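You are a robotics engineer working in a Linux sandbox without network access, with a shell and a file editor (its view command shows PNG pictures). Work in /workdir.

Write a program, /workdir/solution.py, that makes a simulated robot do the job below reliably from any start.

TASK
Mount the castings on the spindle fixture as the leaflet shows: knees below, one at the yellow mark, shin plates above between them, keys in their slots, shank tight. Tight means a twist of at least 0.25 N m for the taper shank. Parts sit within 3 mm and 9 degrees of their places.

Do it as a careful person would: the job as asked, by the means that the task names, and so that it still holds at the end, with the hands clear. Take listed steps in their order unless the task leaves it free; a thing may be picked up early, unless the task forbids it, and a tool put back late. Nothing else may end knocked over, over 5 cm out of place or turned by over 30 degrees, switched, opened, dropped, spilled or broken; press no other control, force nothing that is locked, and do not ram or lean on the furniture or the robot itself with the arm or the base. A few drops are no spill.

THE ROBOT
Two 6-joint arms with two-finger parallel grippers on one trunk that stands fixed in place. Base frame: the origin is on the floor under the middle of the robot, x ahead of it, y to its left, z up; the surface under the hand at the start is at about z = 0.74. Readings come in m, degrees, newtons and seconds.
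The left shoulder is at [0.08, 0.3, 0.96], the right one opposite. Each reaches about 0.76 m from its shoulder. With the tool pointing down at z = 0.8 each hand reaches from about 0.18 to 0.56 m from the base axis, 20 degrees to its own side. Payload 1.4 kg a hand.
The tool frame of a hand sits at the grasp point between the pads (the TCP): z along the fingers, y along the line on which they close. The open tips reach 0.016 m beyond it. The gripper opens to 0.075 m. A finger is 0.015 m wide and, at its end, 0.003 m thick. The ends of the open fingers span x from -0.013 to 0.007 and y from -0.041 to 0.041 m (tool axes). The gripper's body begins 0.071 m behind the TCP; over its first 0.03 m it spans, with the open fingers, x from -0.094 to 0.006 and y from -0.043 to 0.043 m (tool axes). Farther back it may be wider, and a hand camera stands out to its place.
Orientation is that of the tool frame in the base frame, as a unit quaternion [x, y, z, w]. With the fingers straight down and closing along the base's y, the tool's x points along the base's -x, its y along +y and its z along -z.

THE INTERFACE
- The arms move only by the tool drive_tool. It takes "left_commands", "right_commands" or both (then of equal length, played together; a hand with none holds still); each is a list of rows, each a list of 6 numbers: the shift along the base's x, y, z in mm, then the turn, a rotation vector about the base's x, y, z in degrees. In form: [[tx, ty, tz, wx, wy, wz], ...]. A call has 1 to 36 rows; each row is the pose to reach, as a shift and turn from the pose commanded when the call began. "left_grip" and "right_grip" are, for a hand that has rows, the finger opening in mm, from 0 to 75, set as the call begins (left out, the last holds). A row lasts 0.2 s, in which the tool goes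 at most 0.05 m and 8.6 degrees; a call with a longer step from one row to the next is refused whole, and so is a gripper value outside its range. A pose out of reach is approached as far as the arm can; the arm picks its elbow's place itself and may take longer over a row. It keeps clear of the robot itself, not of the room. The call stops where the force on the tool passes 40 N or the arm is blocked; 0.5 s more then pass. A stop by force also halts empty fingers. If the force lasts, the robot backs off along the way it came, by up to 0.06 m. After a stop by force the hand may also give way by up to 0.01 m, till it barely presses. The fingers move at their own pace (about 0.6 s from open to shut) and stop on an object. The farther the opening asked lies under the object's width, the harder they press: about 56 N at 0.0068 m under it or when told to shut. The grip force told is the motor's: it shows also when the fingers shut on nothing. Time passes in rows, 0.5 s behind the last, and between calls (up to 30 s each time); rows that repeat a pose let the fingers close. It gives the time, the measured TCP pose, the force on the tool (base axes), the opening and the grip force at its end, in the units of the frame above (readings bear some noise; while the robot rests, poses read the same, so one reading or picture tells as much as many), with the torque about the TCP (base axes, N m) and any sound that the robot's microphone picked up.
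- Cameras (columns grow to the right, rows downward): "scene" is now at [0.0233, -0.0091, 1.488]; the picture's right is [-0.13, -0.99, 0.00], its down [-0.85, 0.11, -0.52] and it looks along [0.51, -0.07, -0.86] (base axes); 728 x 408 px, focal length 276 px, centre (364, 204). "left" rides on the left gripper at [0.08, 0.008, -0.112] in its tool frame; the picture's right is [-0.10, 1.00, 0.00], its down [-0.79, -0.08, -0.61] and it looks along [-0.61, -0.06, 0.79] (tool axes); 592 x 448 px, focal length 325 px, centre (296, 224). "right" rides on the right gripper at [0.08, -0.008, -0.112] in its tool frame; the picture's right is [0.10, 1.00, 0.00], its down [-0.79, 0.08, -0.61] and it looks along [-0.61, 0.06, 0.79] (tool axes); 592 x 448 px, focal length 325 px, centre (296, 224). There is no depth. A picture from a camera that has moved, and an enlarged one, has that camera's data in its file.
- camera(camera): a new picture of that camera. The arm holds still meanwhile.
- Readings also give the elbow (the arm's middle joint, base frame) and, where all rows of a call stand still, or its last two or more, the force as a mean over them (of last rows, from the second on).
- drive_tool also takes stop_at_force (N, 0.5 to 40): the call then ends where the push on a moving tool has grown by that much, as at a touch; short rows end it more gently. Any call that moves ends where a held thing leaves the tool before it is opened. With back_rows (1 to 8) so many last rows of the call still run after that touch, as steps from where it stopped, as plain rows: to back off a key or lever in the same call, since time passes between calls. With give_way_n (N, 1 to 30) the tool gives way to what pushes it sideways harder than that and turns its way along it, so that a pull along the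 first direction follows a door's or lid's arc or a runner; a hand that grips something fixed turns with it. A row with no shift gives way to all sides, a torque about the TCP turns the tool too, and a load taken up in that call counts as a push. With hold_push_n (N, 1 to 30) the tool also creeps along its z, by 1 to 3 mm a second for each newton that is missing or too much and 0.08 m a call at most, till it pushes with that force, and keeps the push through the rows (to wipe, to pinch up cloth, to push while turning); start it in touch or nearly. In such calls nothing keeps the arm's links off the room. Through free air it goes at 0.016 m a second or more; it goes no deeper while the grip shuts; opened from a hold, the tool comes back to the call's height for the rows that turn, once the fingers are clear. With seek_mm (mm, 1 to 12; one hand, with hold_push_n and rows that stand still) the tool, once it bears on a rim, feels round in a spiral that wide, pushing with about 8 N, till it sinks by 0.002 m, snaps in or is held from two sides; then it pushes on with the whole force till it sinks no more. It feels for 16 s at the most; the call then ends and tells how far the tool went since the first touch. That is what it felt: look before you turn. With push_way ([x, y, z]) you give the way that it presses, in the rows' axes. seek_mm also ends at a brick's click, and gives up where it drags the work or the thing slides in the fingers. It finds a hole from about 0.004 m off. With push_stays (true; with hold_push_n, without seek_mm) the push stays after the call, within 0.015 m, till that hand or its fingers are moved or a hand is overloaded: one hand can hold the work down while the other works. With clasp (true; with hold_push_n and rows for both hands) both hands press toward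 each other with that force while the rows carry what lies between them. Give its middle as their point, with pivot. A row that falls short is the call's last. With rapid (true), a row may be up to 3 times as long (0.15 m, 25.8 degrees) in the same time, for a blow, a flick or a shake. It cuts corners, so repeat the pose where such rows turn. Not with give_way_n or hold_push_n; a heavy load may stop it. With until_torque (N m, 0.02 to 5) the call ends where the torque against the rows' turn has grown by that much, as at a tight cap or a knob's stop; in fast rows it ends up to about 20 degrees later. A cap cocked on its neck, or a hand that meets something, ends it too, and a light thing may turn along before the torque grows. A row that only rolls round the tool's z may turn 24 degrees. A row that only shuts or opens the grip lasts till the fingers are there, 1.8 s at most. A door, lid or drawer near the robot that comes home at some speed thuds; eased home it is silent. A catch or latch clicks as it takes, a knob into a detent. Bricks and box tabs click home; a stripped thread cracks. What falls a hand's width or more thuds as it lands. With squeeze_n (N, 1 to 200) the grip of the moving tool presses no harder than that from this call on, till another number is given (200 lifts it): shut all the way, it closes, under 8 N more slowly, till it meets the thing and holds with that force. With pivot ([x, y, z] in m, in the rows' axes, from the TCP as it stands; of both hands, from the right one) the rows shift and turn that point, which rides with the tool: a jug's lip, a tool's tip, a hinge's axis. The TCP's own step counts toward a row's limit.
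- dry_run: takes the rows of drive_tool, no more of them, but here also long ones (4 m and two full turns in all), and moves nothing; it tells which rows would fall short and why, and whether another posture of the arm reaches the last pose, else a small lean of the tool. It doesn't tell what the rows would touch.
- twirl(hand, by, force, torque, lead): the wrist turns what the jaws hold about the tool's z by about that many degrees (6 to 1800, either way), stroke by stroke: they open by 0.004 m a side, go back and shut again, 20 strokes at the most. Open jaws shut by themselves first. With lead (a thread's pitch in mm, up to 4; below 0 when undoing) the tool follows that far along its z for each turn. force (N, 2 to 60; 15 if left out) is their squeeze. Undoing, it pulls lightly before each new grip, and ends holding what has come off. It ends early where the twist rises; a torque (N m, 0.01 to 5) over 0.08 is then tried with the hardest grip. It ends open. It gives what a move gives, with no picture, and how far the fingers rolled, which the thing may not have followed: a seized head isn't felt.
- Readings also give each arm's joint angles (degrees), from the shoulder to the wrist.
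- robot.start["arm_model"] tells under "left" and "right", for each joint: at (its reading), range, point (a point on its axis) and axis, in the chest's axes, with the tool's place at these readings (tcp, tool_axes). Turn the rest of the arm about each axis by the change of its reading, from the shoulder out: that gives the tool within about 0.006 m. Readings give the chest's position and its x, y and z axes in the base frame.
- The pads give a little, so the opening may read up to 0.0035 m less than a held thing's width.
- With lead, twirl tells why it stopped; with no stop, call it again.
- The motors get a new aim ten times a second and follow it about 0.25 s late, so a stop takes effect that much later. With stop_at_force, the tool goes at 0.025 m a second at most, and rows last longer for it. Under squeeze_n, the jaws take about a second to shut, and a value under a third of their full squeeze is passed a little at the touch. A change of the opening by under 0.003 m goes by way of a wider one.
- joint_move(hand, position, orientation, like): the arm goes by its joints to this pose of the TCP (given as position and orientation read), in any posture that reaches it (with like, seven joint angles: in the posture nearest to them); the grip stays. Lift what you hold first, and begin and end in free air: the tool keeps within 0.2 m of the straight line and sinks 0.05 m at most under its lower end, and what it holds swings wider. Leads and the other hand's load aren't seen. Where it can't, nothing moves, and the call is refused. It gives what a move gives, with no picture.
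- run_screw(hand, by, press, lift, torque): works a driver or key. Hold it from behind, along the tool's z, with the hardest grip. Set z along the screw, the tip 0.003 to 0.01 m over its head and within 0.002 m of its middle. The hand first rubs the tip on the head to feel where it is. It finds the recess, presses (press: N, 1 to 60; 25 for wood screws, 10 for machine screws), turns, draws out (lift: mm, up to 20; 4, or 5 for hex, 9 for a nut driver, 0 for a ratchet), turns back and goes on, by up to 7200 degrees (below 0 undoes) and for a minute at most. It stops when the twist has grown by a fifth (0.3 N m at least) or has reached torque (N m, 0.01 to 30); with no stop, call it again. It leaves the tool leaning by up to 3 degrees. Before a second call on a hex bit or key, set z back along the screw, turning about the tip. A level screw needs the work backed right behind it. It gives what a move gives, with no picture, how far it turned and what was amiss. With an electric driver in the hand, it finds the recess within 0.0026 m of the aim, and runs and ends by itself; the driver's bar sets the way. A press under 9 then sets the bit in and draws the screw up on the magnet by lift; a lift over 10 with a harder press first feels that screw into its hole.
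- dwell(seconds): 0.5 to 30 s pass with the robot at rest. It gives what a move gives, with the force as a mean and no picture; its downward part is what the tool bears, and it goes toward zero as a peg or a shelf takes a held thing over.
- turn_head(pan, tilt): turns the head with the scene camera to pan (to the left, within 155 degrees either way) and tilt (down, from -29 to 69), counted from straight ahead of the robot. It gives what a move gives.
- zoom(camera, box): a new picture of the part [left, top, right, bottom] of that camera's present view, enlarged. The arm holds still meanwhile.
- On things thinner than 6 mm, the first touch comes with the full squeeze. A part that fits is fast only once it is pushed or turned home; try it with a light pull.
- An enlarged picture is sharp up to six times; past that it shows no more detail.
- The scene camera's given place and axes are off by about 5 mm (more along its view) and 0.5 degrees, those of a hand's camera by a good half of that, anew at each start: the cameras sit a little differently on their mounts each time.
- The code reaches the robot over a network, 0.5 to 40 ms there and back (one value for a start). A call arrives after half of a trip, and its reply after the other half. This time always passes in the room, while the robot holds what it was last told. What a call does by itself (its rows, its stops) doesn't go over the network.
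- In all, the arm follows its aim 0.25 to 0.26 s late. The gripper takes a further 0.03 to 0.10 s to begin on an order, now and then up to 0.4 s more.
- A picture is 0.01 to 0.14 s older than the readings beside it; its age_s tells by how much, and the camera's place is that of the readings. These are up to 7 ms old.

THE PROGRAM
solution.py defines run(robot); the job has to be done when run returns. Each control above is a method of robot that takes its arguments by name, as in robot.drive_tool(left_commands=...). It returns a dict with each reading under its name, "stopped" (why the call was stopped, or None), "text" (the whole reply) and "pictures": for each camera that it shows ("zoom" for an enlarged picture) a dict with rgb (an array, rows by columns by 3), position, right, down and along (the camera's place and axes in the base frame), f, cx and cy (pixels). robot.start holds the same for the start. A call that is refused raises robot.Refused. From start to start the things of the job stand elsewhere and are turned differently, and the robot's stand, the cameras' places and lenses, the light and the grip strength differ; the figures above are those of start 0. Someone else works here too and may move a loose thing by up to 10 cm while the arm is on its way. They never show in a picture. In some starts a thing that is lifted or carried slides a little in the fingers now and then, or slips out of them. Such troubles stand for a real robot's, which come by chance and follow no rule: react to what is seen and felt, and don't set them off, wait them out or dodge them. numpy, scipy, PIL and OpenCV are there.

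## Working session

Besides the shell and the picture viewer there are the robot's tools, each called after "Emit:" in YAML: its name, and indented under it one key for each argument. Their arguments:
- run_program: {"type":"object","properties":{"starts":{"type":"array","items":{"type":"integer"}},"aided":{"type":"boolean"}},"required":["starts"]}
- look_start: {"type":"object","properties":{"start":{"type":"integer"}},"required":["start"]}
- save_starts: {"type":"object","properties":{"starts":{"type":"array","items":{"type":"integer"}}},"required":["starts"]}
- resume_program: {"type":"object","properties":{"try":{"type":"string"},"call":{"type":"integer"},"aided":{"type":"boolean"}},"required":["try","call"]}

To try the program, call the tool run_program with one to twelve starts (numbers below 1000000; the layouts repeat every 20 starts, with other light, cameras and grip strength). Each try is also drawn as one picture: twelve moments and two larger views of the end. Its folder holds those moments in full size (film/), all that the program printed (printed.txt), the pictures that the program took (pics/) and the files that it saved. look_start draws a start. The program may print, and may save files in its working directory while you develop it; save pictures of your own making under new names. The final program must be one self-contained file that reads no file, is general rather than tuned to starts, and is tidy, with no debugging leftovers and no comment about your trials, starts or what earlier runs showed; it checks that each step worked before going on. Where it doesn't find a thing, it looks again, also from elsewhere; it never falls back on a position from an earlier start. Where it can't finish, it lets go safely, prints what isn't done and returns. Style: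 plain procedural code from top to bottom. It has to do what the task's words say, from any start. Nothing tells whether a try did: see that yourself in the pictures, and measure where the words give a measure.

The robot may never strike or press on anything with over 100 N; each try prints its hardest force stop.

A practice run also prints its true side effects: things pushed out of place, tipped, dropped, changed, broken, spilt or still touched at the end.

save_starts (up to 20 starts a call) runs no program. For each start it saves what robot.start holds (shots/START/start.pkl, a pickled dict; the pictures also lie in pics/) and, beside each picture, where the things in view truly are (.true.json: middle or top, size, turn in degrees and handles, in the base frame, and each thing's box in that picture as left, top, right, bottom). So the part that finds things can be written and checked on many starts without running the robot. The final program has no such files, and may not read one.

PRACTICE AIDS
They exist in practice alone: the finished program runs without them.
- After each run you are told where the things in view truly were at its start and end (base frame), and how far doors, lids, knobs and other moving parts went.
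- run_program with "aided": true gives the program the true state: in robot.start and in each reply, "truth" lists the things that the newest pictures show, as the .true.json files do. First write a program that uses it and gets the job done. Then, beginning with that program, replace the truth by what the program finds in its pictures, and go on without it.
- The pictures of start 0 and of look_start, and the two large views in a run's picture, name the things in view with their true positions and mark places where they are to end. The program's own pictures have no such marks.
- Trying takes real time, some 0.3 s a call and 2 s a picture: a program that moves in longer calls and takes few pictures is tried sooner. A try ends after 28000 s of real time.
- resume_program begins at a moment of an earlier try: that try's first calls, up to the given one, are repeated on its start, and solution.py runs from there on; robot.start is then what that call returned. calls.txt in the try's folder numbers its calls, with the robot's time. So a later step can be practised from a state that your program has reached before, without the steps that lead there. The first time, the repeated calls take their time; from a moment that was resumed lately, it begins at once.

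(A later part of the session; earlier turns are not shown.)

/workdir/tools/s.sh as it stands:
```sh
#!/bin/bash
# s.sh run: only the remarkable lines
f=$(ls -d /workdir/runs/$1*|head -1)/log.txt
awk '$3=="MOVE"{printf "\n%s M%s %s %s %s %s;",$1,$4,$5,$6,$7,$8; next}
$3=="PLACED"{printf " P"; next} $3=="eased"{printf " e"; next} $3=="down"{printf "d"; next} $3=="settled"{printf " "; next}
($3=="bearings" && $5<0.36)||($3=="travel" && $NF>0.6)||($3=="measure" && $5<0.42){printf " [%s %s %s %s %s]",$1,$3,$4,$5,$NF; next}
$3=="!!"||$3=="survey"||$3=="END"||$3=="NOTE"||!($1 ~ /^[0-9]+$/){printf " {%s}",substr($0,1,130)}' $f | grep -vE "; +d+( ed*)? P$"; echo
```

Emit:
run_program:
  starts: [20,22]
  aided: true

```text
start 20: the program ran to its end; ended at 1417 s after 883 calls; force stops 0; side effects: none; picture: runs/023_start20/film.png
truly, at the start (base frame, m): star deck middle [0.568, -0.209, 0.752], turned -88.0 degrees; socket bush middle [0.307, -0.024, 0.757], turned -69.0 degrees; small knee casting middle [0.554, 0.277, 0.78], turned -33.0 degrees; socket bush middle [0.606, 0.016, 0.757], turned 54.0 degrees; small knee casting middle [0.592, 0.23, 0.781], turned -89.0 degrees; socket bush middle [0.393, -0.11, 0.757], turned 143.0 degrees; small knee casting middle [0.592, 0.144, 0.781], turned -83.0 degrees; star deck middle [0.624, -0.462, 0.752], turned 99.0 degrees; socket bush middle [0.434, 0.271, 0.757], turned -43.0 degrees; small shin plate middle [0.511, 0.314, 0.77], turned -99.0 degrees; socket bush middle [0.48, 0.055, 0.757], turned 52.0 degrees; small shin plate middle [0.511, 0.229, 0.77], turned -80.0 degrees; socket bush middle [0.395, -0.17, 0.757], turned 162.0 degrees; small shin plate middle [0.512, 0.144, 0.77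], turned -83.0 degrees; spacer tube middle [0.317, -0.126, 0.772], turned -148.0 degrees; collar middle [0.423, -0.252, 0.751], turned -154.0 degrees
truly, at the end (base frame, m): star deck middle [0.505, -0.111, 0.782], turned 33.0 degrees; small knee casting middle [0.429, -0.104, 0.819], turned -88.0 degrees; socket bush middle [0.464, -0.042, 0.881], turned 31.0 degrees; small knee casting middle [0.535, -0.159, 0.819], turned 33.0 degrees; small knee casting middle [0.529, -0.038, 0.819], turned 153.0 degrees; star deck middle [0.491, -0.089, 0.872], turned -149.0 degrees; socket bush middle [0.566, -0.099, 0.881], turned -89.0 degrees; small shin plate middle [0.567, -0.099, 0.898], turned 93.0 degrees; socket bush middle [0.465, -0.16, 0.881], turned -29.0 degrees; small shin plate middle [0.465, -0.161, 0.898], turned -30.0 degrees; small shin plate middle [0.463, -0.04, 0.898], turned -147.0 degrees; spacer tube middle [0.498, -0.101, 0.827], turned -130.0 degrees; collar middle [0.498, -0.1, 0.896], turned -124.0 degrees; rack flange middle [0.499, -0.1, 0.912], turned 15.0 degrees; taper shank middle [0.498, -0.1, 0.947], turned -173.0 degrees
Not mounted: shank
stack 17

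start 22: the program ran to its end; ended at 1357 s after 730 calls; force stops 0; side effects: none; picture: runs/023_start22/film.png
truly, at the start (base frame, m): star deck middle [0.547, -0.297, 0.752], turned -31.0 degrees; socket bush middle [0.471, 0.176, 0.757], turned -132.0 degrees; small knee casting middle [0.637, 0.265, 0.781], turned -99.0 degrees; socket bush middle [0.364, -0.012, 0.757], turned 127.0 degrees; small knee casting middle [0.599, 0.193, 0.77], turned -69.0 degrees; socket bush middle [0.383, -0.22, 0.757], turned 99.0 degrees; small knee casting middle [0.637, 0.095, 0.781], turned -83.0 degrees; star deck middle [0.555, -0.504, 0.752], turned 3.0 degrees; socket bush middle [0.391, 0.198, 0.757], turned 155.0 degrees; small shin plate middle [0.557, 0.265, 0.77], turned -99.0 degrees; socket bush middle [0.759, 0.165, 0.757], turned -177.0 degrees; small shin plate middle [0.556, 0.179, 0.77], turned -80.0 degrees; socket bush middle [0.406, 0.255, 0.757], turned 101.0 degrees; small shin plate middle [0.557, 0.095, 0.77], turned -83.0 degrees; spacer tube middle [0.376, -0.118, 0.772], turned -50.0 degrees; rack flange middle [0.387, -0.394, 0.745], turned -29.0 degrees
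truly, at the end (base frame, m): star deck middle [0.535, -0.099, 0.783], turned -92.0 degrees; socket bush middle [0.579, -0.161, 0.791], turned -152.0 degrees; small knee casting middle [0.581, -0.162, 0.819], turned 28.0 degrees; socket bush middle [0.624, -0.073, 0.769], turned -32.0 degrees; small knee casting middle [0.599, 0.19, 0.778], turned -81.0 degrees; socket bush middle [0.48, -0.098, 0.791], turned 88.0 degrees; small knee casting middle [0.48, -0.098, 0.824], turned 176.0 degrees; star deck middle [0.555, -0.504, 0.752], turned 3.0 degrees; socket bush middle [0.391, 0.198, 0.757], turned 155.0 degrees; small shin plate middle [0.557, 0.269, 0.77], turned -99.0 degrees; socket bush middle [0.759, 0.165, 0.757], turned -177.0 degrees; small shin plate middle [0.557, 0.183, 0.77], turned -80.0 degrees; socket bush middle [0.406, 0.255, 0.757], turned 101.0 degrees; small shin plate middle [0.556, 0.098, 0.77], turned -87.0 degrees; spacer tube middle [0.376, -0.118, 0.772], turned -50.0 degrees; collar middle [0.404, -0.6, 0.751], turned -84.0 degrees
Not mounted: knee, knee, spacer, deck, bush, bush, bush, shin, shin, shin, collar, flange, shank
stack 5
```

```bash
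cd /workdir && sed -i 's/; +d{1,3}( e)? P\$/; +d+( ed*)? P$/' tools/s.sh; for s in 20 22; do tools/s.sh 023_start$s | cut -c1-600; done
```

```text
 {9 8 survey [('knee', 1)] #1} {32 62 NOTE hunt knee [562.6 293.7 773. ] 0.61 [554.7 292.9 779.9] -0.86 #2}
32 M0 deck r stop 5.7;d e P {49 116 NOTE failed}
49 M0 deck l goal 3.96; ddddd edddddd ed e P {89 190 survey [] #10}
130 M3 bush l goal 0.26; ddd P {161 295 survey [] #23}
161 M4 knee l stop 5.15; {166 318 NOTE way out [ 0. 9. 22.] 214.5 232.6} d eddd P
184 M4 knee r goal 2.03; {191 356 NOTE way out [ 0. -9. 22.] 354.37 380.82} dd P
206 M5 knee l stop 4.45; ddd P {228 418 NOTE failed}
291 M7 spacer l goal 0.0; ddd eddddd [322 bearings right 0.22 2.67] P
322 M8 deck r goal 0.9; dddddd P {357 618 survey [] #54}
357 M9 bush r goal 4.66; {359 632 !! drive_tool None []} {361 634 !! drive_tool None []} {363 637 !! drive_tool None []} {364 639 NOTE failed}
364 M9 bush l stop 5.15;d P
425 M11 bush l goal 1.29; d edd P {458 782 survey [] #70}
458 M12 shin l stop 3.34; {464 813 NOTE way out [ 9. 9. 22.] 246.02 311.33} dd P
480 M12 shin r goal 0.04; {488 844 NOTE way out [ 0. -9. 22.] 285.64 319.75} dd P
502 M13 shin r goal 0.35; [503 travel right [511.4 1.87] {504 864 !! drive_tool None []} {505 865 !! drive_tool None []} [505 travel right [511.4 1.93] {506 866 !! drive_tool None []} {507 867 !! drive_tool None []} [507 travel right [511.4 1.93] {508 868 !! drive_tool None []} {509 869 !! drive_tool None []} {509 869 NOTE failed}
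509 M13 shin l goal 0.45; {510 870 !! drive_tool None []} {511 871 !! drive_tool None []} {512 872 !! drive_tool None []} {513 873 !! drive_tool None []} {514 874 !! drive_tool None []} {515 874 !! drive_tool None []} {516 875 !! drive_tool None []} {518 878 !! drive_tool None []} {526 889 NOTE way out [ 0. 9. 22.] 242.53 289.24} [527 travel left [ 13.12] {528 898 !! drive_tool None []} [529 travel left [ 13.12] {530 903 !! drive_tool None []} [531 travel left [ 13.12] {532 908 !! drive_tool None []} {533 909 NOTE aside True 0.0} {534 910 !! drive_tool None []} {535 911 !! drive_tool None []} 
555 M13 shin l goal 2.03; {561 950 NOTE way out [ 9. 9. 22.] 252.95 353.15} ddd P
577 M14 shin l goal 0.06; {584 983 NOTE way out [-9. 0. 22.] 244.69 303.64} ddd ed P
601 M15 collar r goal 0.0; [604 measure collar 0.03 #91] {604 1013 NOTE failed} {612 1023 survey [] #92}
659 M17 shank r goal 0.0; dd P {678 1123 NOTE failed}
678 M17 shank r goal 0.0; {691 1144 !! drive_tool None []} P {693 1144 NOTE failed}
693 M17 shank l goal 0.0; {694 1146 !! drive_tool None []} P {712 1172 NOTE failed}
712 M17 shank r goal 0.0; {724 1192 !! drive_tool None []} {727 1194 !! drive_tool None []} P {729 1194 NOTE failed}
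729 M17 shank l goal 0.0; {739 1212 !! drive_tool None []} {740 1212 !! drive_tool None []} P {745 1216 NOTE failed}
745 M17 shank r goal 0.88; {755 1233 !! drive_tool None []} {756 1233 !! drive_tool None []} P {761 1237 NOTE failed}
761 M17 shank r goal 2.0; {769 1251 NOTE failed}
769 M17 shank l goal 2.0; P {785 1270 NOTE failed}
785 M17 shank r goal 2.0; P {801 1293 NOTE failed}
801 M17 shank l goal 2.0; {810 1309 !! drive_tool None []} {811 1310 !! drive_tool None []} P {816 1313 NOTE failed}
816 M17 shank r goal 2.01; {826 1333 !! drive_tool None []} {827 1334 !! drive_tool None []} {828 1335 !! drive_tool None []} {829 1336 !! drive_tool None []} P {831 1336 NOTE failed}
831 M17 shank r goal 3.11; {842 1353 !! drive_tool None []} {843 1354 !! drive_tool None []} P {848 1358 NOTE failed}
848 M17 shank r goal 4.0; {849 1361 !! drive_tool None []} {850 1362 !! drive_tool None []} P {864 1382 NOTE failed}
864 M17 shank l goal 4.0; P {881 1405 NOTE failed} {883 1417 END 17 real 2120.33 cpu 165.4}

 {9 9 survey [('knee', 1)] #1} {32 60 NOTE hunt knee [603.9 215.5 773. ] 0.64 [598.5 206.8 770.9] 0.22 #2}
32 M0 deck r goal 2.23; ddddddddd ed e P {72 148 survey [] #7}
120 M3 bush r goal 0.24; dd P {148 272 survey [] #20}
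148 M4 knee l stop 7.65; dd P {170 316 NOTE failed}
170 M4 knee r stop 4.62; {176 331 NOTE way out [ 9. 0. 22.] 303.77 341.21} d edd P {193 357 NOTE failed}
235 M5 knee r goal 1.32; {243 432 NOTE way out [ 9. 0. 22.] 294.74 333.81} dd ed ed P {262 465 NOTE failed}
262 M5 knee l goal 1.0; {267 476 NOTE way out [27. -9. 22.] 471.22 534.21} dd e P {284 500 NOTE failed}
284 M5 knee l goal 3.0; {289 506 NOTE way out [-9. 0. 22.] 576.13 684.5} [295 bearings right 0.34 1.92] [295 measure bush 0.12 #46] d e [305 measure knee 0.19 #48] [315 measure knee 0.12 #49] {315 545 NOTE failed} {322 551 survey [('knee', 1)] #50} {331 564 NOTE hunt knee [552.3 43.8 773. ] 0.6 [582.7 41.7 772.5] -0.94 #51}
331 M5 knee l stop 13.97; {338 601 NOTE failed} {345 606 survey [('knee', 1)] #54} {354 619 NOTE hunt knee [ 543.6 -140.1 773. ] 0.4 [ 585.5 -139.3 759.3] 0.1 #55} [354 measure knee 0.24 #56]
393 M5 knee r goal 4.09; [403 measure bush 0.21 #66] d ed ed e [416 measure knee 0.21 #68] [426 measure knee 0.15 #69] {426 767 NOTE failed} {433 772 survey [('knee', 1)] #70} {442 784 NOTE hunt knee [636.6 16.1 773. ] 0.58 [665.4 14.1 772.3] -0.86 #71}
442 M5 knee r>l goal 13.1; [473 measure bush 0.17 #78] d ed [484 bearings right 0.35 2.17] [484 measure knee 0.19 #80] [494 measure knee 0.11 #81] {494 896 NOTE failed} {501 901 survey [('knee', 1)] #82} {510 914 NOTE hunt knee [519.3 45.3 773. ] 0.55 [541.4 29. 765.6] 0.02 #83} [510 measure knee 0.41 #84]
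510 M5 knee r>l stop 17.88; {519 958 NOTE failed} {526 965 survey [('knee', 1)] #86} {535 978 NOTE hunt knee [520. 45.3 773. ] 0.61 [546.8 28.3 761.4] 0.33 #87}
535 M5 knee l stop 20.43; [548 bearings right 0.35 6.34] {548 1027 NOTE swung [ 2.3 1.4 -9.1] 11.21 37.23} dd P
557 M5 knee r stop 8.63; [560 bearings right 0.31 4.64] [569 bearings right 0.34 4.67] dd e [580 bearings right 0.34 4.43] P
580 M5 knee r goal 5.43; [591 measure bush 0.15 #98] dd [601 measure knee 0.23 #100] [611 measure knee 0.11 #101] {611 1127 NOTE failed} {618 1133 survey [('knee', 1)] #102} {627 1146 NOTE hunt knee [538.1 58.1 773. ] 0.61 [570.1 50.5 777.2] -0.91 #103}
627 M5 knee l>r goal 15.39; {634 1179 NOTE way out [ 0. -9. 11.] 45.0 151.76} [655 measure bush 0.15 #110] dd [665 measure knee 0.22 #112] [675 measure knee 0.11 #113] {675 1243 NOTE failed} {682 1248 survey [('knee', 1)] #114} {691 1264 NOTE hunt knee [548.6 30.8 773. ] 0.6 [577.4 32.8 771.8] -0.94 #115}
691 M5 knee l>r stop 18.09; ddd P {730 1357 END 5 real 2039.0 cpu 294.8}
```

```bash
cd /workdir && wc -l src/* && cat src/00_head.py src/10_geom.py src/20_kin.py
```

```text
   21 src/00_head.py
   45 src/10_geom.py
   53 src/20_kin.py
   51 src/30_mesh.py
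  105 src/40_parts.py
   55 src/45_hand.py
  179 src/50_vision.py
  167 src/55_find.py
  177 src/60_plan.py
  200 src/65_arm.py
  238 src/70_look.py
  272 src/80_act.py
   64 src/85_screw.py
   82 src/90_main.py
 1709 total
import functools
import itertools

import cv2
import numpy as np
from scipy.linalg import block_diag
from scipy.spatial import cKDTree
from scipy.spatial.transform import Rotation

RAD = np.pi / 180
X, Y, Z = np.eye(3)
HANDS = ("left", "right")
TABLE = 740.0

PARTS = []      # what has been found, the fixture first: each with its kind and its pose T
STACK = []      # the parts that are mounted, in the order of the leaflet
CLUTTER = []    # points on the other things that stand on the table
SHUNNED = []    # the hands and grasps that have failed on the present step
ARMS = {}       # for each hand: its readings, its command, and what is known of its errors


# ---------------------------------------------------------------- poses (4 x 4 matrices, mm)

def rot(vector):
    return cv2.Rodrigues(np.asarray(vector, float))[0]


def rotvec(R):
    return Rotation.from_matrix(R[..., :3, :3]).as_rotvec()


def pose(p=(0, 0, 0), R=None):
    T = np.eye(4)
    T[:3, 3] = p
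    if R is not None:
        T[:3, :3] = R
    return T


def turn(axis, degrees, p=(0, 0, 0)):
    return pose(p, rot(np.asarray(axis) * degrees * RAD))


def inv(T):
    return pose(-T[:3, :3].T @ T[:3, 3], T[:3, :3].T)


def apply(T, points):
    return np.asarray(points) @ T[:3, :3].T + T[:3, 3]


def shifted(T, by):
    return pose(T[:3, 3] + by, T[:3, :3])


def norm(v):
    return np.linalg.norm(v, axis=-1)


def unit(v):
    return v / np.maximum(norm(v), 1e-9)[..., None]


def nearest(poses, T):
    """Which of the poses is turned most like T."""
    return norm(rotvec(poses @ inv(T))).argmin()
# ---------------------------------------------------------------- the arms' kinematics

UPPER_ARM, FOREARM, FOREARM_KINK = 264.0, np.hypot(245, 60), np.arctan2(60, 245)
SHOULDER_OUT, WRIST, TOOL = 20.0, 74.0, np.array([44.0, 0.0, 166.3])
ROOT = {"left": np.array([60.0, 300.0, 960.0]), "right": np.array([60.0, -300.0, 960.0])}
SIDE = {"left": -1, "right": 1}
LIMITS = np.array([[-148, 173], [-88, 118], [2, 175], [-88, 88], [2, 178], [-118, 118]]) * RAD


def links(hand, q):
    """The frames of the six joints and of the tool."""
    s = SIDE[hand]
    steps = (pose(ROOT[hand], rot(Z * s * q[0])), pose(X * SHOULDER_OUT, rot(Y * q[1])),
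             pose(Z * UPPER_ARM, rot(Y * q[2])), pose((-60, 0, 245), rot(Y * q[3])),
             pose(Z * WRIST, rot(X * s * (q[4] - np.pi / 2))), pose(R=rot(Z * s * q[5])), pose(TOOL))
    return list(itertools.accumulate(steps, np.matmul))


def forward(hand, q):
    return links(hand, q)[-1]


def inverse(hand, T):
    """Joint angles for tool poses, and by how many degrees they stay inside the arm's range."""
    s, R = SIDE[hand], T[..., :3, :3]
    w = T[..., :3, 3] - R @ TOOL - ROOT[hand]
    pan = np.arctan2(w[..., 1], w[..., 0])
    c, n = np.cos(pan)[..., None], np.sin(pan)[..., None]
    ahead, aside = c * R[..., 0, :] + n * R[..., 1, :], c * R[..., 1, :] - n * R[..., 0, :]
    pitch = np.arctan2(ahead[..., 2], R[..., 2, 2]) % (2 * np.pi)
    swing = np.arcsin(np.clip(-aside[..., 2], -1, 1))
    roll = np.arctan2(aside[..., 0], aside[..., 1])
    out = np.hypot(w[..., 0], w[..., 1]) - SHOULDER_OUT - WRIST * np.sin(pitch)
    up = w[..., 2] - WRIST * np.cos(pitch)
    bend = np.arccos(np.clip((out ** 2 + up ** 2 - UPPER_ARM ** 2 - FOREARM ** 2) / (2 * UPPER_ARM * FOREARM), -1, 1))
    lift = np.arctan2(out, up) - np.arctan2(FOREARM * np.sin(bend), UPPER_ARM + FOREARM * np.cos(bend))
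    elbow = bend + FOREARM_KINK
    q = np.stack([s * pan, lift, elbow, pitch - lift - elbow, np.pi / 2 + s * swing, s * roll], -1)
    room = np.minimum(q - LIMITS[:, 0], LIMITS[:, 1] - q).min(-1)
    return q, np.minimum(room / RAD - 3, (bend / RAD - 14) / 2)


def arm_line(hand, T):
    """Points along the arm from the wrist to the elbow, for tool poses."""
    q = inverse(hand, T)[0]
    pan, lift, pitch = SIDE[hand] * q[..., :1], q[..., 1:2], q[..., 1:4].sum(-1, keepdims=True)
    out = np.cos(pan) * X + np.sin(pan) * Y
    elbow = ROOT[hand] + out * (SHOULDER_OUT + UPPER_ARM * np.sin(lift)) + Z * UPPER_ARM * np.cos(lift)
    wrist = T[..., :3, 3] - T[..., :3, :3] @ TOOL
    hinge = wrist - WRIST * (out * np.sin(pitch) + Z * np.cos(pitch))
    return np.stack([wrist, (wrist + hinge) / 2, *np.linspace(hinge, elbow, 7)], -2)
```

```bash
cd /workdir && cat src/30_mesh.py src/40_parts.py src/45_hand.py
```

```text
# ---------------------------------------------------------------- shapes

def loft(rings):
    """Triangles that join closed rings of equally many points."""
    a = np.asarray(rings, float)
    b = np.roll(a, -1, 1)
    return np.concatenate([np.stack([a[:-1], b[:-1], b[1:]], 2), np.stack([a[:-1], b[1:], a[1:]], 2)]).reshape(-1, 3, 3)


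def lathe(profile, sides=32, phase=0):
    a = np.arange(sides) * 2 * np.pi / sides + phase * RAD
    return loft([np.c_[r * np.cos(a), r * np.sin(a), np.full(sides, z)] for r, z in profile])


def block(profile):
    return loft([[(x, y, z), (-x, y, z), (-x, -y, z), (x, -y, z)] for x, y, z in profile])


def box(low, high):
    x, y, z = np.subtract(high, low) / 2
    return block([(0, 0, -z), (x, y, -z), (x, y, z), (0, 0, z)]) + np.add(low, high) / 2


def thinned(points, step):
    return points[np.unique(np.floor(points / step), axis=0, return_index=True)[1]]


def solid(pieces, step=1.2, crease=38):
    """A shape: its triangles, points on its skin, and points on its edges with the two faces that meet there."""
    faces = np.concatenate(pieces)
    normal = np.cross(faces[:, 1] - faces[:, 0], faces[:, 2] - faces[:, 0])
    real, random = norm(normal) > 1e-6, np.random.default_rng(0)
    patches = np.repeat(faces, np.ceil(norm(normal) / 5).astype(int), 0)
    skin = np.einsum("ij,ijk->ik", random.dirichlet((1, 1, 1), len(patches)), patches)
    faces, normal = faces[real], unit(normal[real])
    corners, index = np.unique(faces.reshape(-1, 3).round(4) + 0.0, axis=0, return_inverse=True)
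    index = index.reshape(-1, 3)
    sides = np.sort(np.stack([index, np.roll(index, -1, 1)], 2).reshape(-1, 2), 1)
    order = np.lexsort(sides.T)
    twin = np.flatnonzero((sides[order[1:]] == sides[order[:-1]]).all(1))
    one, other = normal[order[twin] // 3], normal[order[twin + 1] // 3]
    a, b = corners[sides[order[twin]].T]
    flat = (one * other).sum(1)
    sharp = flat < np.cos(crease * RAD)
    count = np.floor(norm(b - a) / step + random.random(len(a))).astype(int) * (flat < 0.99999)
    edge = np.repeat(np.arange(len(a)), count)
    along = (np.arange(len(edge)) - (np.cumsum(count) - count)[edge] + 0.5) / count[edge]
    middle = (corners.min(0) + corners.max(0)) / 2
    return dict(faces=faces, normal=normal, corners=corners, middle=middle, radius=norm(corners - middle).max(),
                points=a[edge] + (b - a)[edge] * along[:, None], way=unit(b - a)[edge],
                one=one[edge], other=other[edge], sharp=sharp[edge], skin=thinned(np.r_[corners, skin], 3))
# ---------------------------------------------------------------- the parts (mm, origin in the middle of the underside)

def ring(inner, outer, height, chamfer):
    return [lathe([(inner, 0), (outer - chamfer, 0), (outer, chamfer), (outer, height - chamfer),
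                   (outer - chamfer, height), (inner, height), (inner, 0)])]


def fixture_pieces():
    heads = [lathe([(5.2, 10), (5.2, 11.2), (0, 11.2)], 12) + (x, y, 0) for x in (-70.2, 70.2) for y in (-70.2, 70.2)]
    return [box((-85, -85, 1), (85, 85, 9.8)), *heads,
            lathe([(63, 9.8), (62, 9.8), (62, 21.2), (19.9, 21.2), (19.9, 28), (0, 28)], 48),
            lathe([(10, 28), (9.24, 28), (9.24, 158), (6.3, 163.3), (0, 163.3)], 6),
            lathe([(4.6, 163.3), (4.6, 191.2), (4, 192.2), (0, 192.2)], 16)]


def tray_pieces():
    cup = lathe([(13.7, 8), (12.7, 8), (12.7, 23), (5.6, 23), (5.6, 8)], 20)
    return [box((-80, -128, 0), (80, 128, 8)), *(cup + (x, y, 0) for x, y, _ in CUPS)]


def deck_pieces():
    arm = box((15, -8.9, 0), (55.5, 8.9, 13.5))
    pocket = block([(0, 0, 0), (13.85, 16.47, 0), (13.85, 16.47, 17.5), (10.5, 12.85, 17.5), (10.5, 12.85, 3.8), (0, 0, 3.8)])
    return [lathe([(9.53, 0), (20.96, 0), (20.96, 25), (9.53, 25), (9.53, 0)], 6),
            *(apply(turn(Z, a), piece) for a in (0, 120, 240) for piece in (arm, pocket + X * POCKET_RADIUS))]


def bush_pieces():
    slot, floor = 2.38, 27.9
    angles = np.linspace(1, -1, 7) * np.arccos(slot / 5.86)
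    bore = 5.86 * np.c_[np.cos(angles), -np.sin(angles)]
    wall = np.array([(slot, -12), (9.5, -12), (9.5, -4), (9.5, 0), (9.5, 4), (9.5, 12), (slot, 12)])
    halves = [np.c_[points[[0, *range(7), 6]], [min(z, floor)] + [z] * 7 + [min(z, floor)]] for points, z in
              ((wall * 0, 0), (wall, 0), (wall, floor), (wall, 34), (bore, 34), (bore, floor), (bore, 10), (bore * 0, 10))]
    return [loft([np.r_[half, half * (-1, -1, 1)] for half in halves])]


def stem_pieces(top):
    key = lathe([(0, -8.7), (1.6, -8.7), (1.6, 8.7), (0, 8.7)], 10)
    return [lathe([(0, 0), (3.5, 0), (5, 1.5), *top], 16), apply(turn(X, 90, (0, 0, 18.3)), key)]


def knee_pieces():
    """A shell that is round outside and boxed inside, with its notch towards +x, on a keyed stem."""
    s = np.array([0, 0.12, 0.4, 0.7, 1, 1.25, 1.5, 1.75, 2, 2.25, 2.5, 2.93, 3, 3.25, 3.5, 3.75, 4, 4.4, 4.8, 5])
    inner = np.c_[np.interp(s, range(6), [-18.4, -18.4, -7.8, 6.5, 20, 20]), np.interp(s, range(6), [-11.3, 5.8, 17, 17, 7.5, -6])]
    thickness = (24 - norm(inner)) * np.r_[0.52, np.ones(18), 0.63]
    widths, notches = [14.8, 18.5, 24.4] + [25.3] * 15 + [24.4, 16.1], [0] * 12 + [7.2] + [6.2] * 5 + [8.25, 11.1]
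    sections = []
    for p, t, width, notch, groove in zip(inner, thickness, widths, notches, np.minimum(2 * s, 2)):
        drop = np.r_[t * np.array([0.9, 0.21, 0.04]) if notch else groove * np.array([1, 0.9, 0.5]), t * np.array([0, 0.02, 0.15, 0.9, 1, 1])]
        x, z = (p + unit(p) * (t - drop)[:, None]).T
        sections.append(np.c_[x, notch + (width - notch) * np.array([0, 0.08, 0.25, 0.55, 0.78, 0.93, 1, 1, 0]), z + 42])
    first, last = (np.where([1, 0, 1], section[-1], section) for section in (sections[0], sections[-1]))
    half = loft([first, *sections, last])
    half = half[(half[..., 1] > 0).any(1)]
    return [half[:, ::-1], half * (1, -1, 1), *stem_pieces([(5, 60)])]


def shin_pieces():
    """A plate with its notch towards +x, on a keyed stem."""
    r = np.array([13.1, 14.25, 15.8, 19.8, 23.9, 25.6, 27.3, 28.6, 29.6, 29.5, 28.9, 27.6, 25.9, 24, 22.1, 20.65, 19.5, 18.75, 18.5])
    r, a = np.r_[r, r[-2:0:-1]], np.arange(36) * 10 * RAD
    edge = np.c_[r * np.cos(a) - 0.95, r * np.sin(a)]
    rim = edge - 2 * unit(np.roll(edge, -1, 0) - np.roll(edge, 1, 0))[:, ::-1] * (1, -1)
    layers = ((edge * 0, 39.7), (edge, 39.7), (edge, 44), (rim, 44), (rim, 42.8), (rim * 0, 42.8))
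    return [loft([np.c_[points, np.full(36, z)] for points, z in layers]), *stem_pieces([(5, 28.5), (6.8, 39.7)])]


POCKET_RADIUS = 69.0
CUPS = [(x, y, 8) for x in (-40, 40) for y in (-85, 0, 85)]
MARK = np.array([-76.0, 0, 10])
SHAPES = dict(fixture=solid(fixture_pieces(), 1.6), tray=solid(tray_pieces(), 2), deck=solid(deck_pieces()),
              bush=solid(bush_pieces(), 0.8), knee=solid(knee_pieces(), 1, 180), shin=solid(shin_pieces(), 0.8),
              spacer=solid(ring(10.4, 14, 65, 0), 0.8), collar=solid(ring(10.3, 21, 22, 0), 0.8),
              flange=solid(ring(5.8, 27, 11, 0), 0.8),
              shank=solid([lathe([(5.4, 0), (20.7, 0), (20.7, 19.5), (18.3, 20), (16.3, 50), (12.5, 50), (12.5, 22), (5.4, 22), (5.4, 0)])], 0.8))
SHAPES["fixture"]["labels"] = box((-85, -12, 9), (-64, 12, 10))
SHAPES["tray"]["labels"] = np.r_[box((-80, -40, 7), (-63, 40, 8)), box((63, -40, 7), (80, 40, 8))]
COUNT = dict(fixture=1, tray=1, deck=2, flange=1, shank=1, collar=1, spacer=1, shin=3, knee=3, bush=6)
WEIGHT = dict(deck=1.3, flange=0.6, shank=0.8, collar=0.3, spacer=0.4, shin=0.4, knee=0.8, bush=0.3)
SEEN = dict.fromkeys(COUNT, 0.42) | dict(tray=0.3, knee=0.36, shin=0.38)     # the least share of its edges that a part shows
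CASTINGS = ("knee", "shin")


def symmetries(kind):
    """The motions that leave a part as it is."""
    count = dict(fixture=1, tray=2, deck=3, bush=2, knee=1, shin=1).get(kind, 24)
    turns = np.array([turn(Z, 360 * k / count) for k in range(count)])
    flip = turn(X, 180, 2 * SHAPES[kind]["middle"])
    return np.r_[turns, flip @ turns] if kind in ("spacer", "collar", "flange") else turns


def things(parts):
    return [(SHAPES[part["kind"]], part["T"]) for part in parts]


def middle(part):
    return apply(part["T"], SHAPES[part["kind"]]["middle"])


def apart_from(*parts):
    return [other for other in PARTS if not any(other is part for part in parts)]


# ---------------------------------------------------------------- the gripper (tool axes) and the room it needs

def finger_piece():
    stations = ((-68, 5.8, -94, 23.5, 3), (-54, 5.9, -94, 23.5, 3), (-50, 6, -75, 23.3, 3), (-29, 6.2, -44, 14.25, 1.8),
                (-13, 6.35, -30, 7.3, 1), (-2, 6.5, -19.5, 5.2, 0.1), (13, 6.65, -6, 2.4, 0), (16, 4.6, -4, 0.8, 0))
    rings = [[(front, thick, z), (back, thick, z), (back, inner, z), (front, 0, z)] for z, front, back, thick, inner in stations]
    return loft([[np.mean(rings[0], 0)] * 4, *rings, [np.mean(rings[-1], 0)] * 4])


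FINGERS = solid([finger_piece()]), solid([(finger_piece() * (1, -1, 1))[:, ::-1]])
PALM = solid([box((-94, -43, -86), (6, 43, -68)), box((-92, -14, -108), (-70, 14, -85)),
              lathe([(0, -150), (28, -150), (28, -86)], 12) - (44, 0, 0)], 3)
CAMERA = solid([apply(turn(Y, -38, (84, 0, -117)), box((-14, -20, -14), (14, 20, 14))),
                apply(turn(Y, -8, (30, 0, -125)), box((-50, -8, -5), (50, 8, 5)))], 3)
FINGER_POINTS = np.r_[thinned(FINGERS[0]["skin"][FINGERS[0]["skin"][:, 2] > -20], 6), thinned(FINGERS[0]["skin"], 16)]
BODY_POINTS = np.r_[thinned(PALM["skin"], 17), thinned(CAMERA["skin"], 13)]
ARM_RADIUS = 40
BALL = ARM_RADIUS * unit(np.random.default_rng(0).normal(size=(60, 3)))
STAND = np.concatenate([list(itertools.product(range(-2, 179, 10), range(-440, 441, 10), [852])),
                        *(centre + 68 * unit(np.random.default_rng(k).normal(size=(250, 3))) for k, centre in enumerate(
                            [(60, y, z) for y in (-300, 300) for z in (900, 940, 980)] + [(-70, 0, z) for z in range(900, 1400, 70)]))])


def gripper_things(T, opening):
    return [(FINGERS[0], T @ pose(Y * opening / 2)), (FINGERS[1], T @ pose(-Y * opening / 2)), (PALM, T)]


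def placed(T, points):
    return points @ T[..., :3, :3].swapaxes(-1, -2) + T[..., None, :3, 3]


def finger_points(opening):
    points = FINGER_POINTS + Y * np.asarray(opening)[..., None, None] / 2
    return np.concatenate([points, points * (1, -1, 1)], -2)


def arm_points(hand, T, opening):
    return np.r_[apply(T, np.r_[finger_points(opening), BODY_POINTS]), (arm_line(hand, T)[:, None] + BALL).reshape(-1, 3)]


def obstacles(parts, *more):
    return cKDTree(np.concatenate([*(apply(T, shape["skin"]) for shape, T in things(parts)), STAND, *CLUTTER, *more]), balanced_tree=False)


def gap(points, tree, most):
    """How far each set of points keeps from the obstacles and the table."""
    return np.minimum(tree.query(points, distance_upper_bound=most)[0].min(-1), np.minimum(points[..., 2].min(-1) - TABLE + 4, most))


def clearances(hand, T, fingers, tree, most=20):
    """The gaps that the fingers and the rest of the arm keep, for tool poses."""
    arm = gap(arm_line(hand, T), tree, ARM_RADIUS + most) - ARM_RADIUS
    return gap(placed(T, fingers), tree, most), np.minimum(gap(placed(T, BODY_POINTS), tree, most), arm)
```

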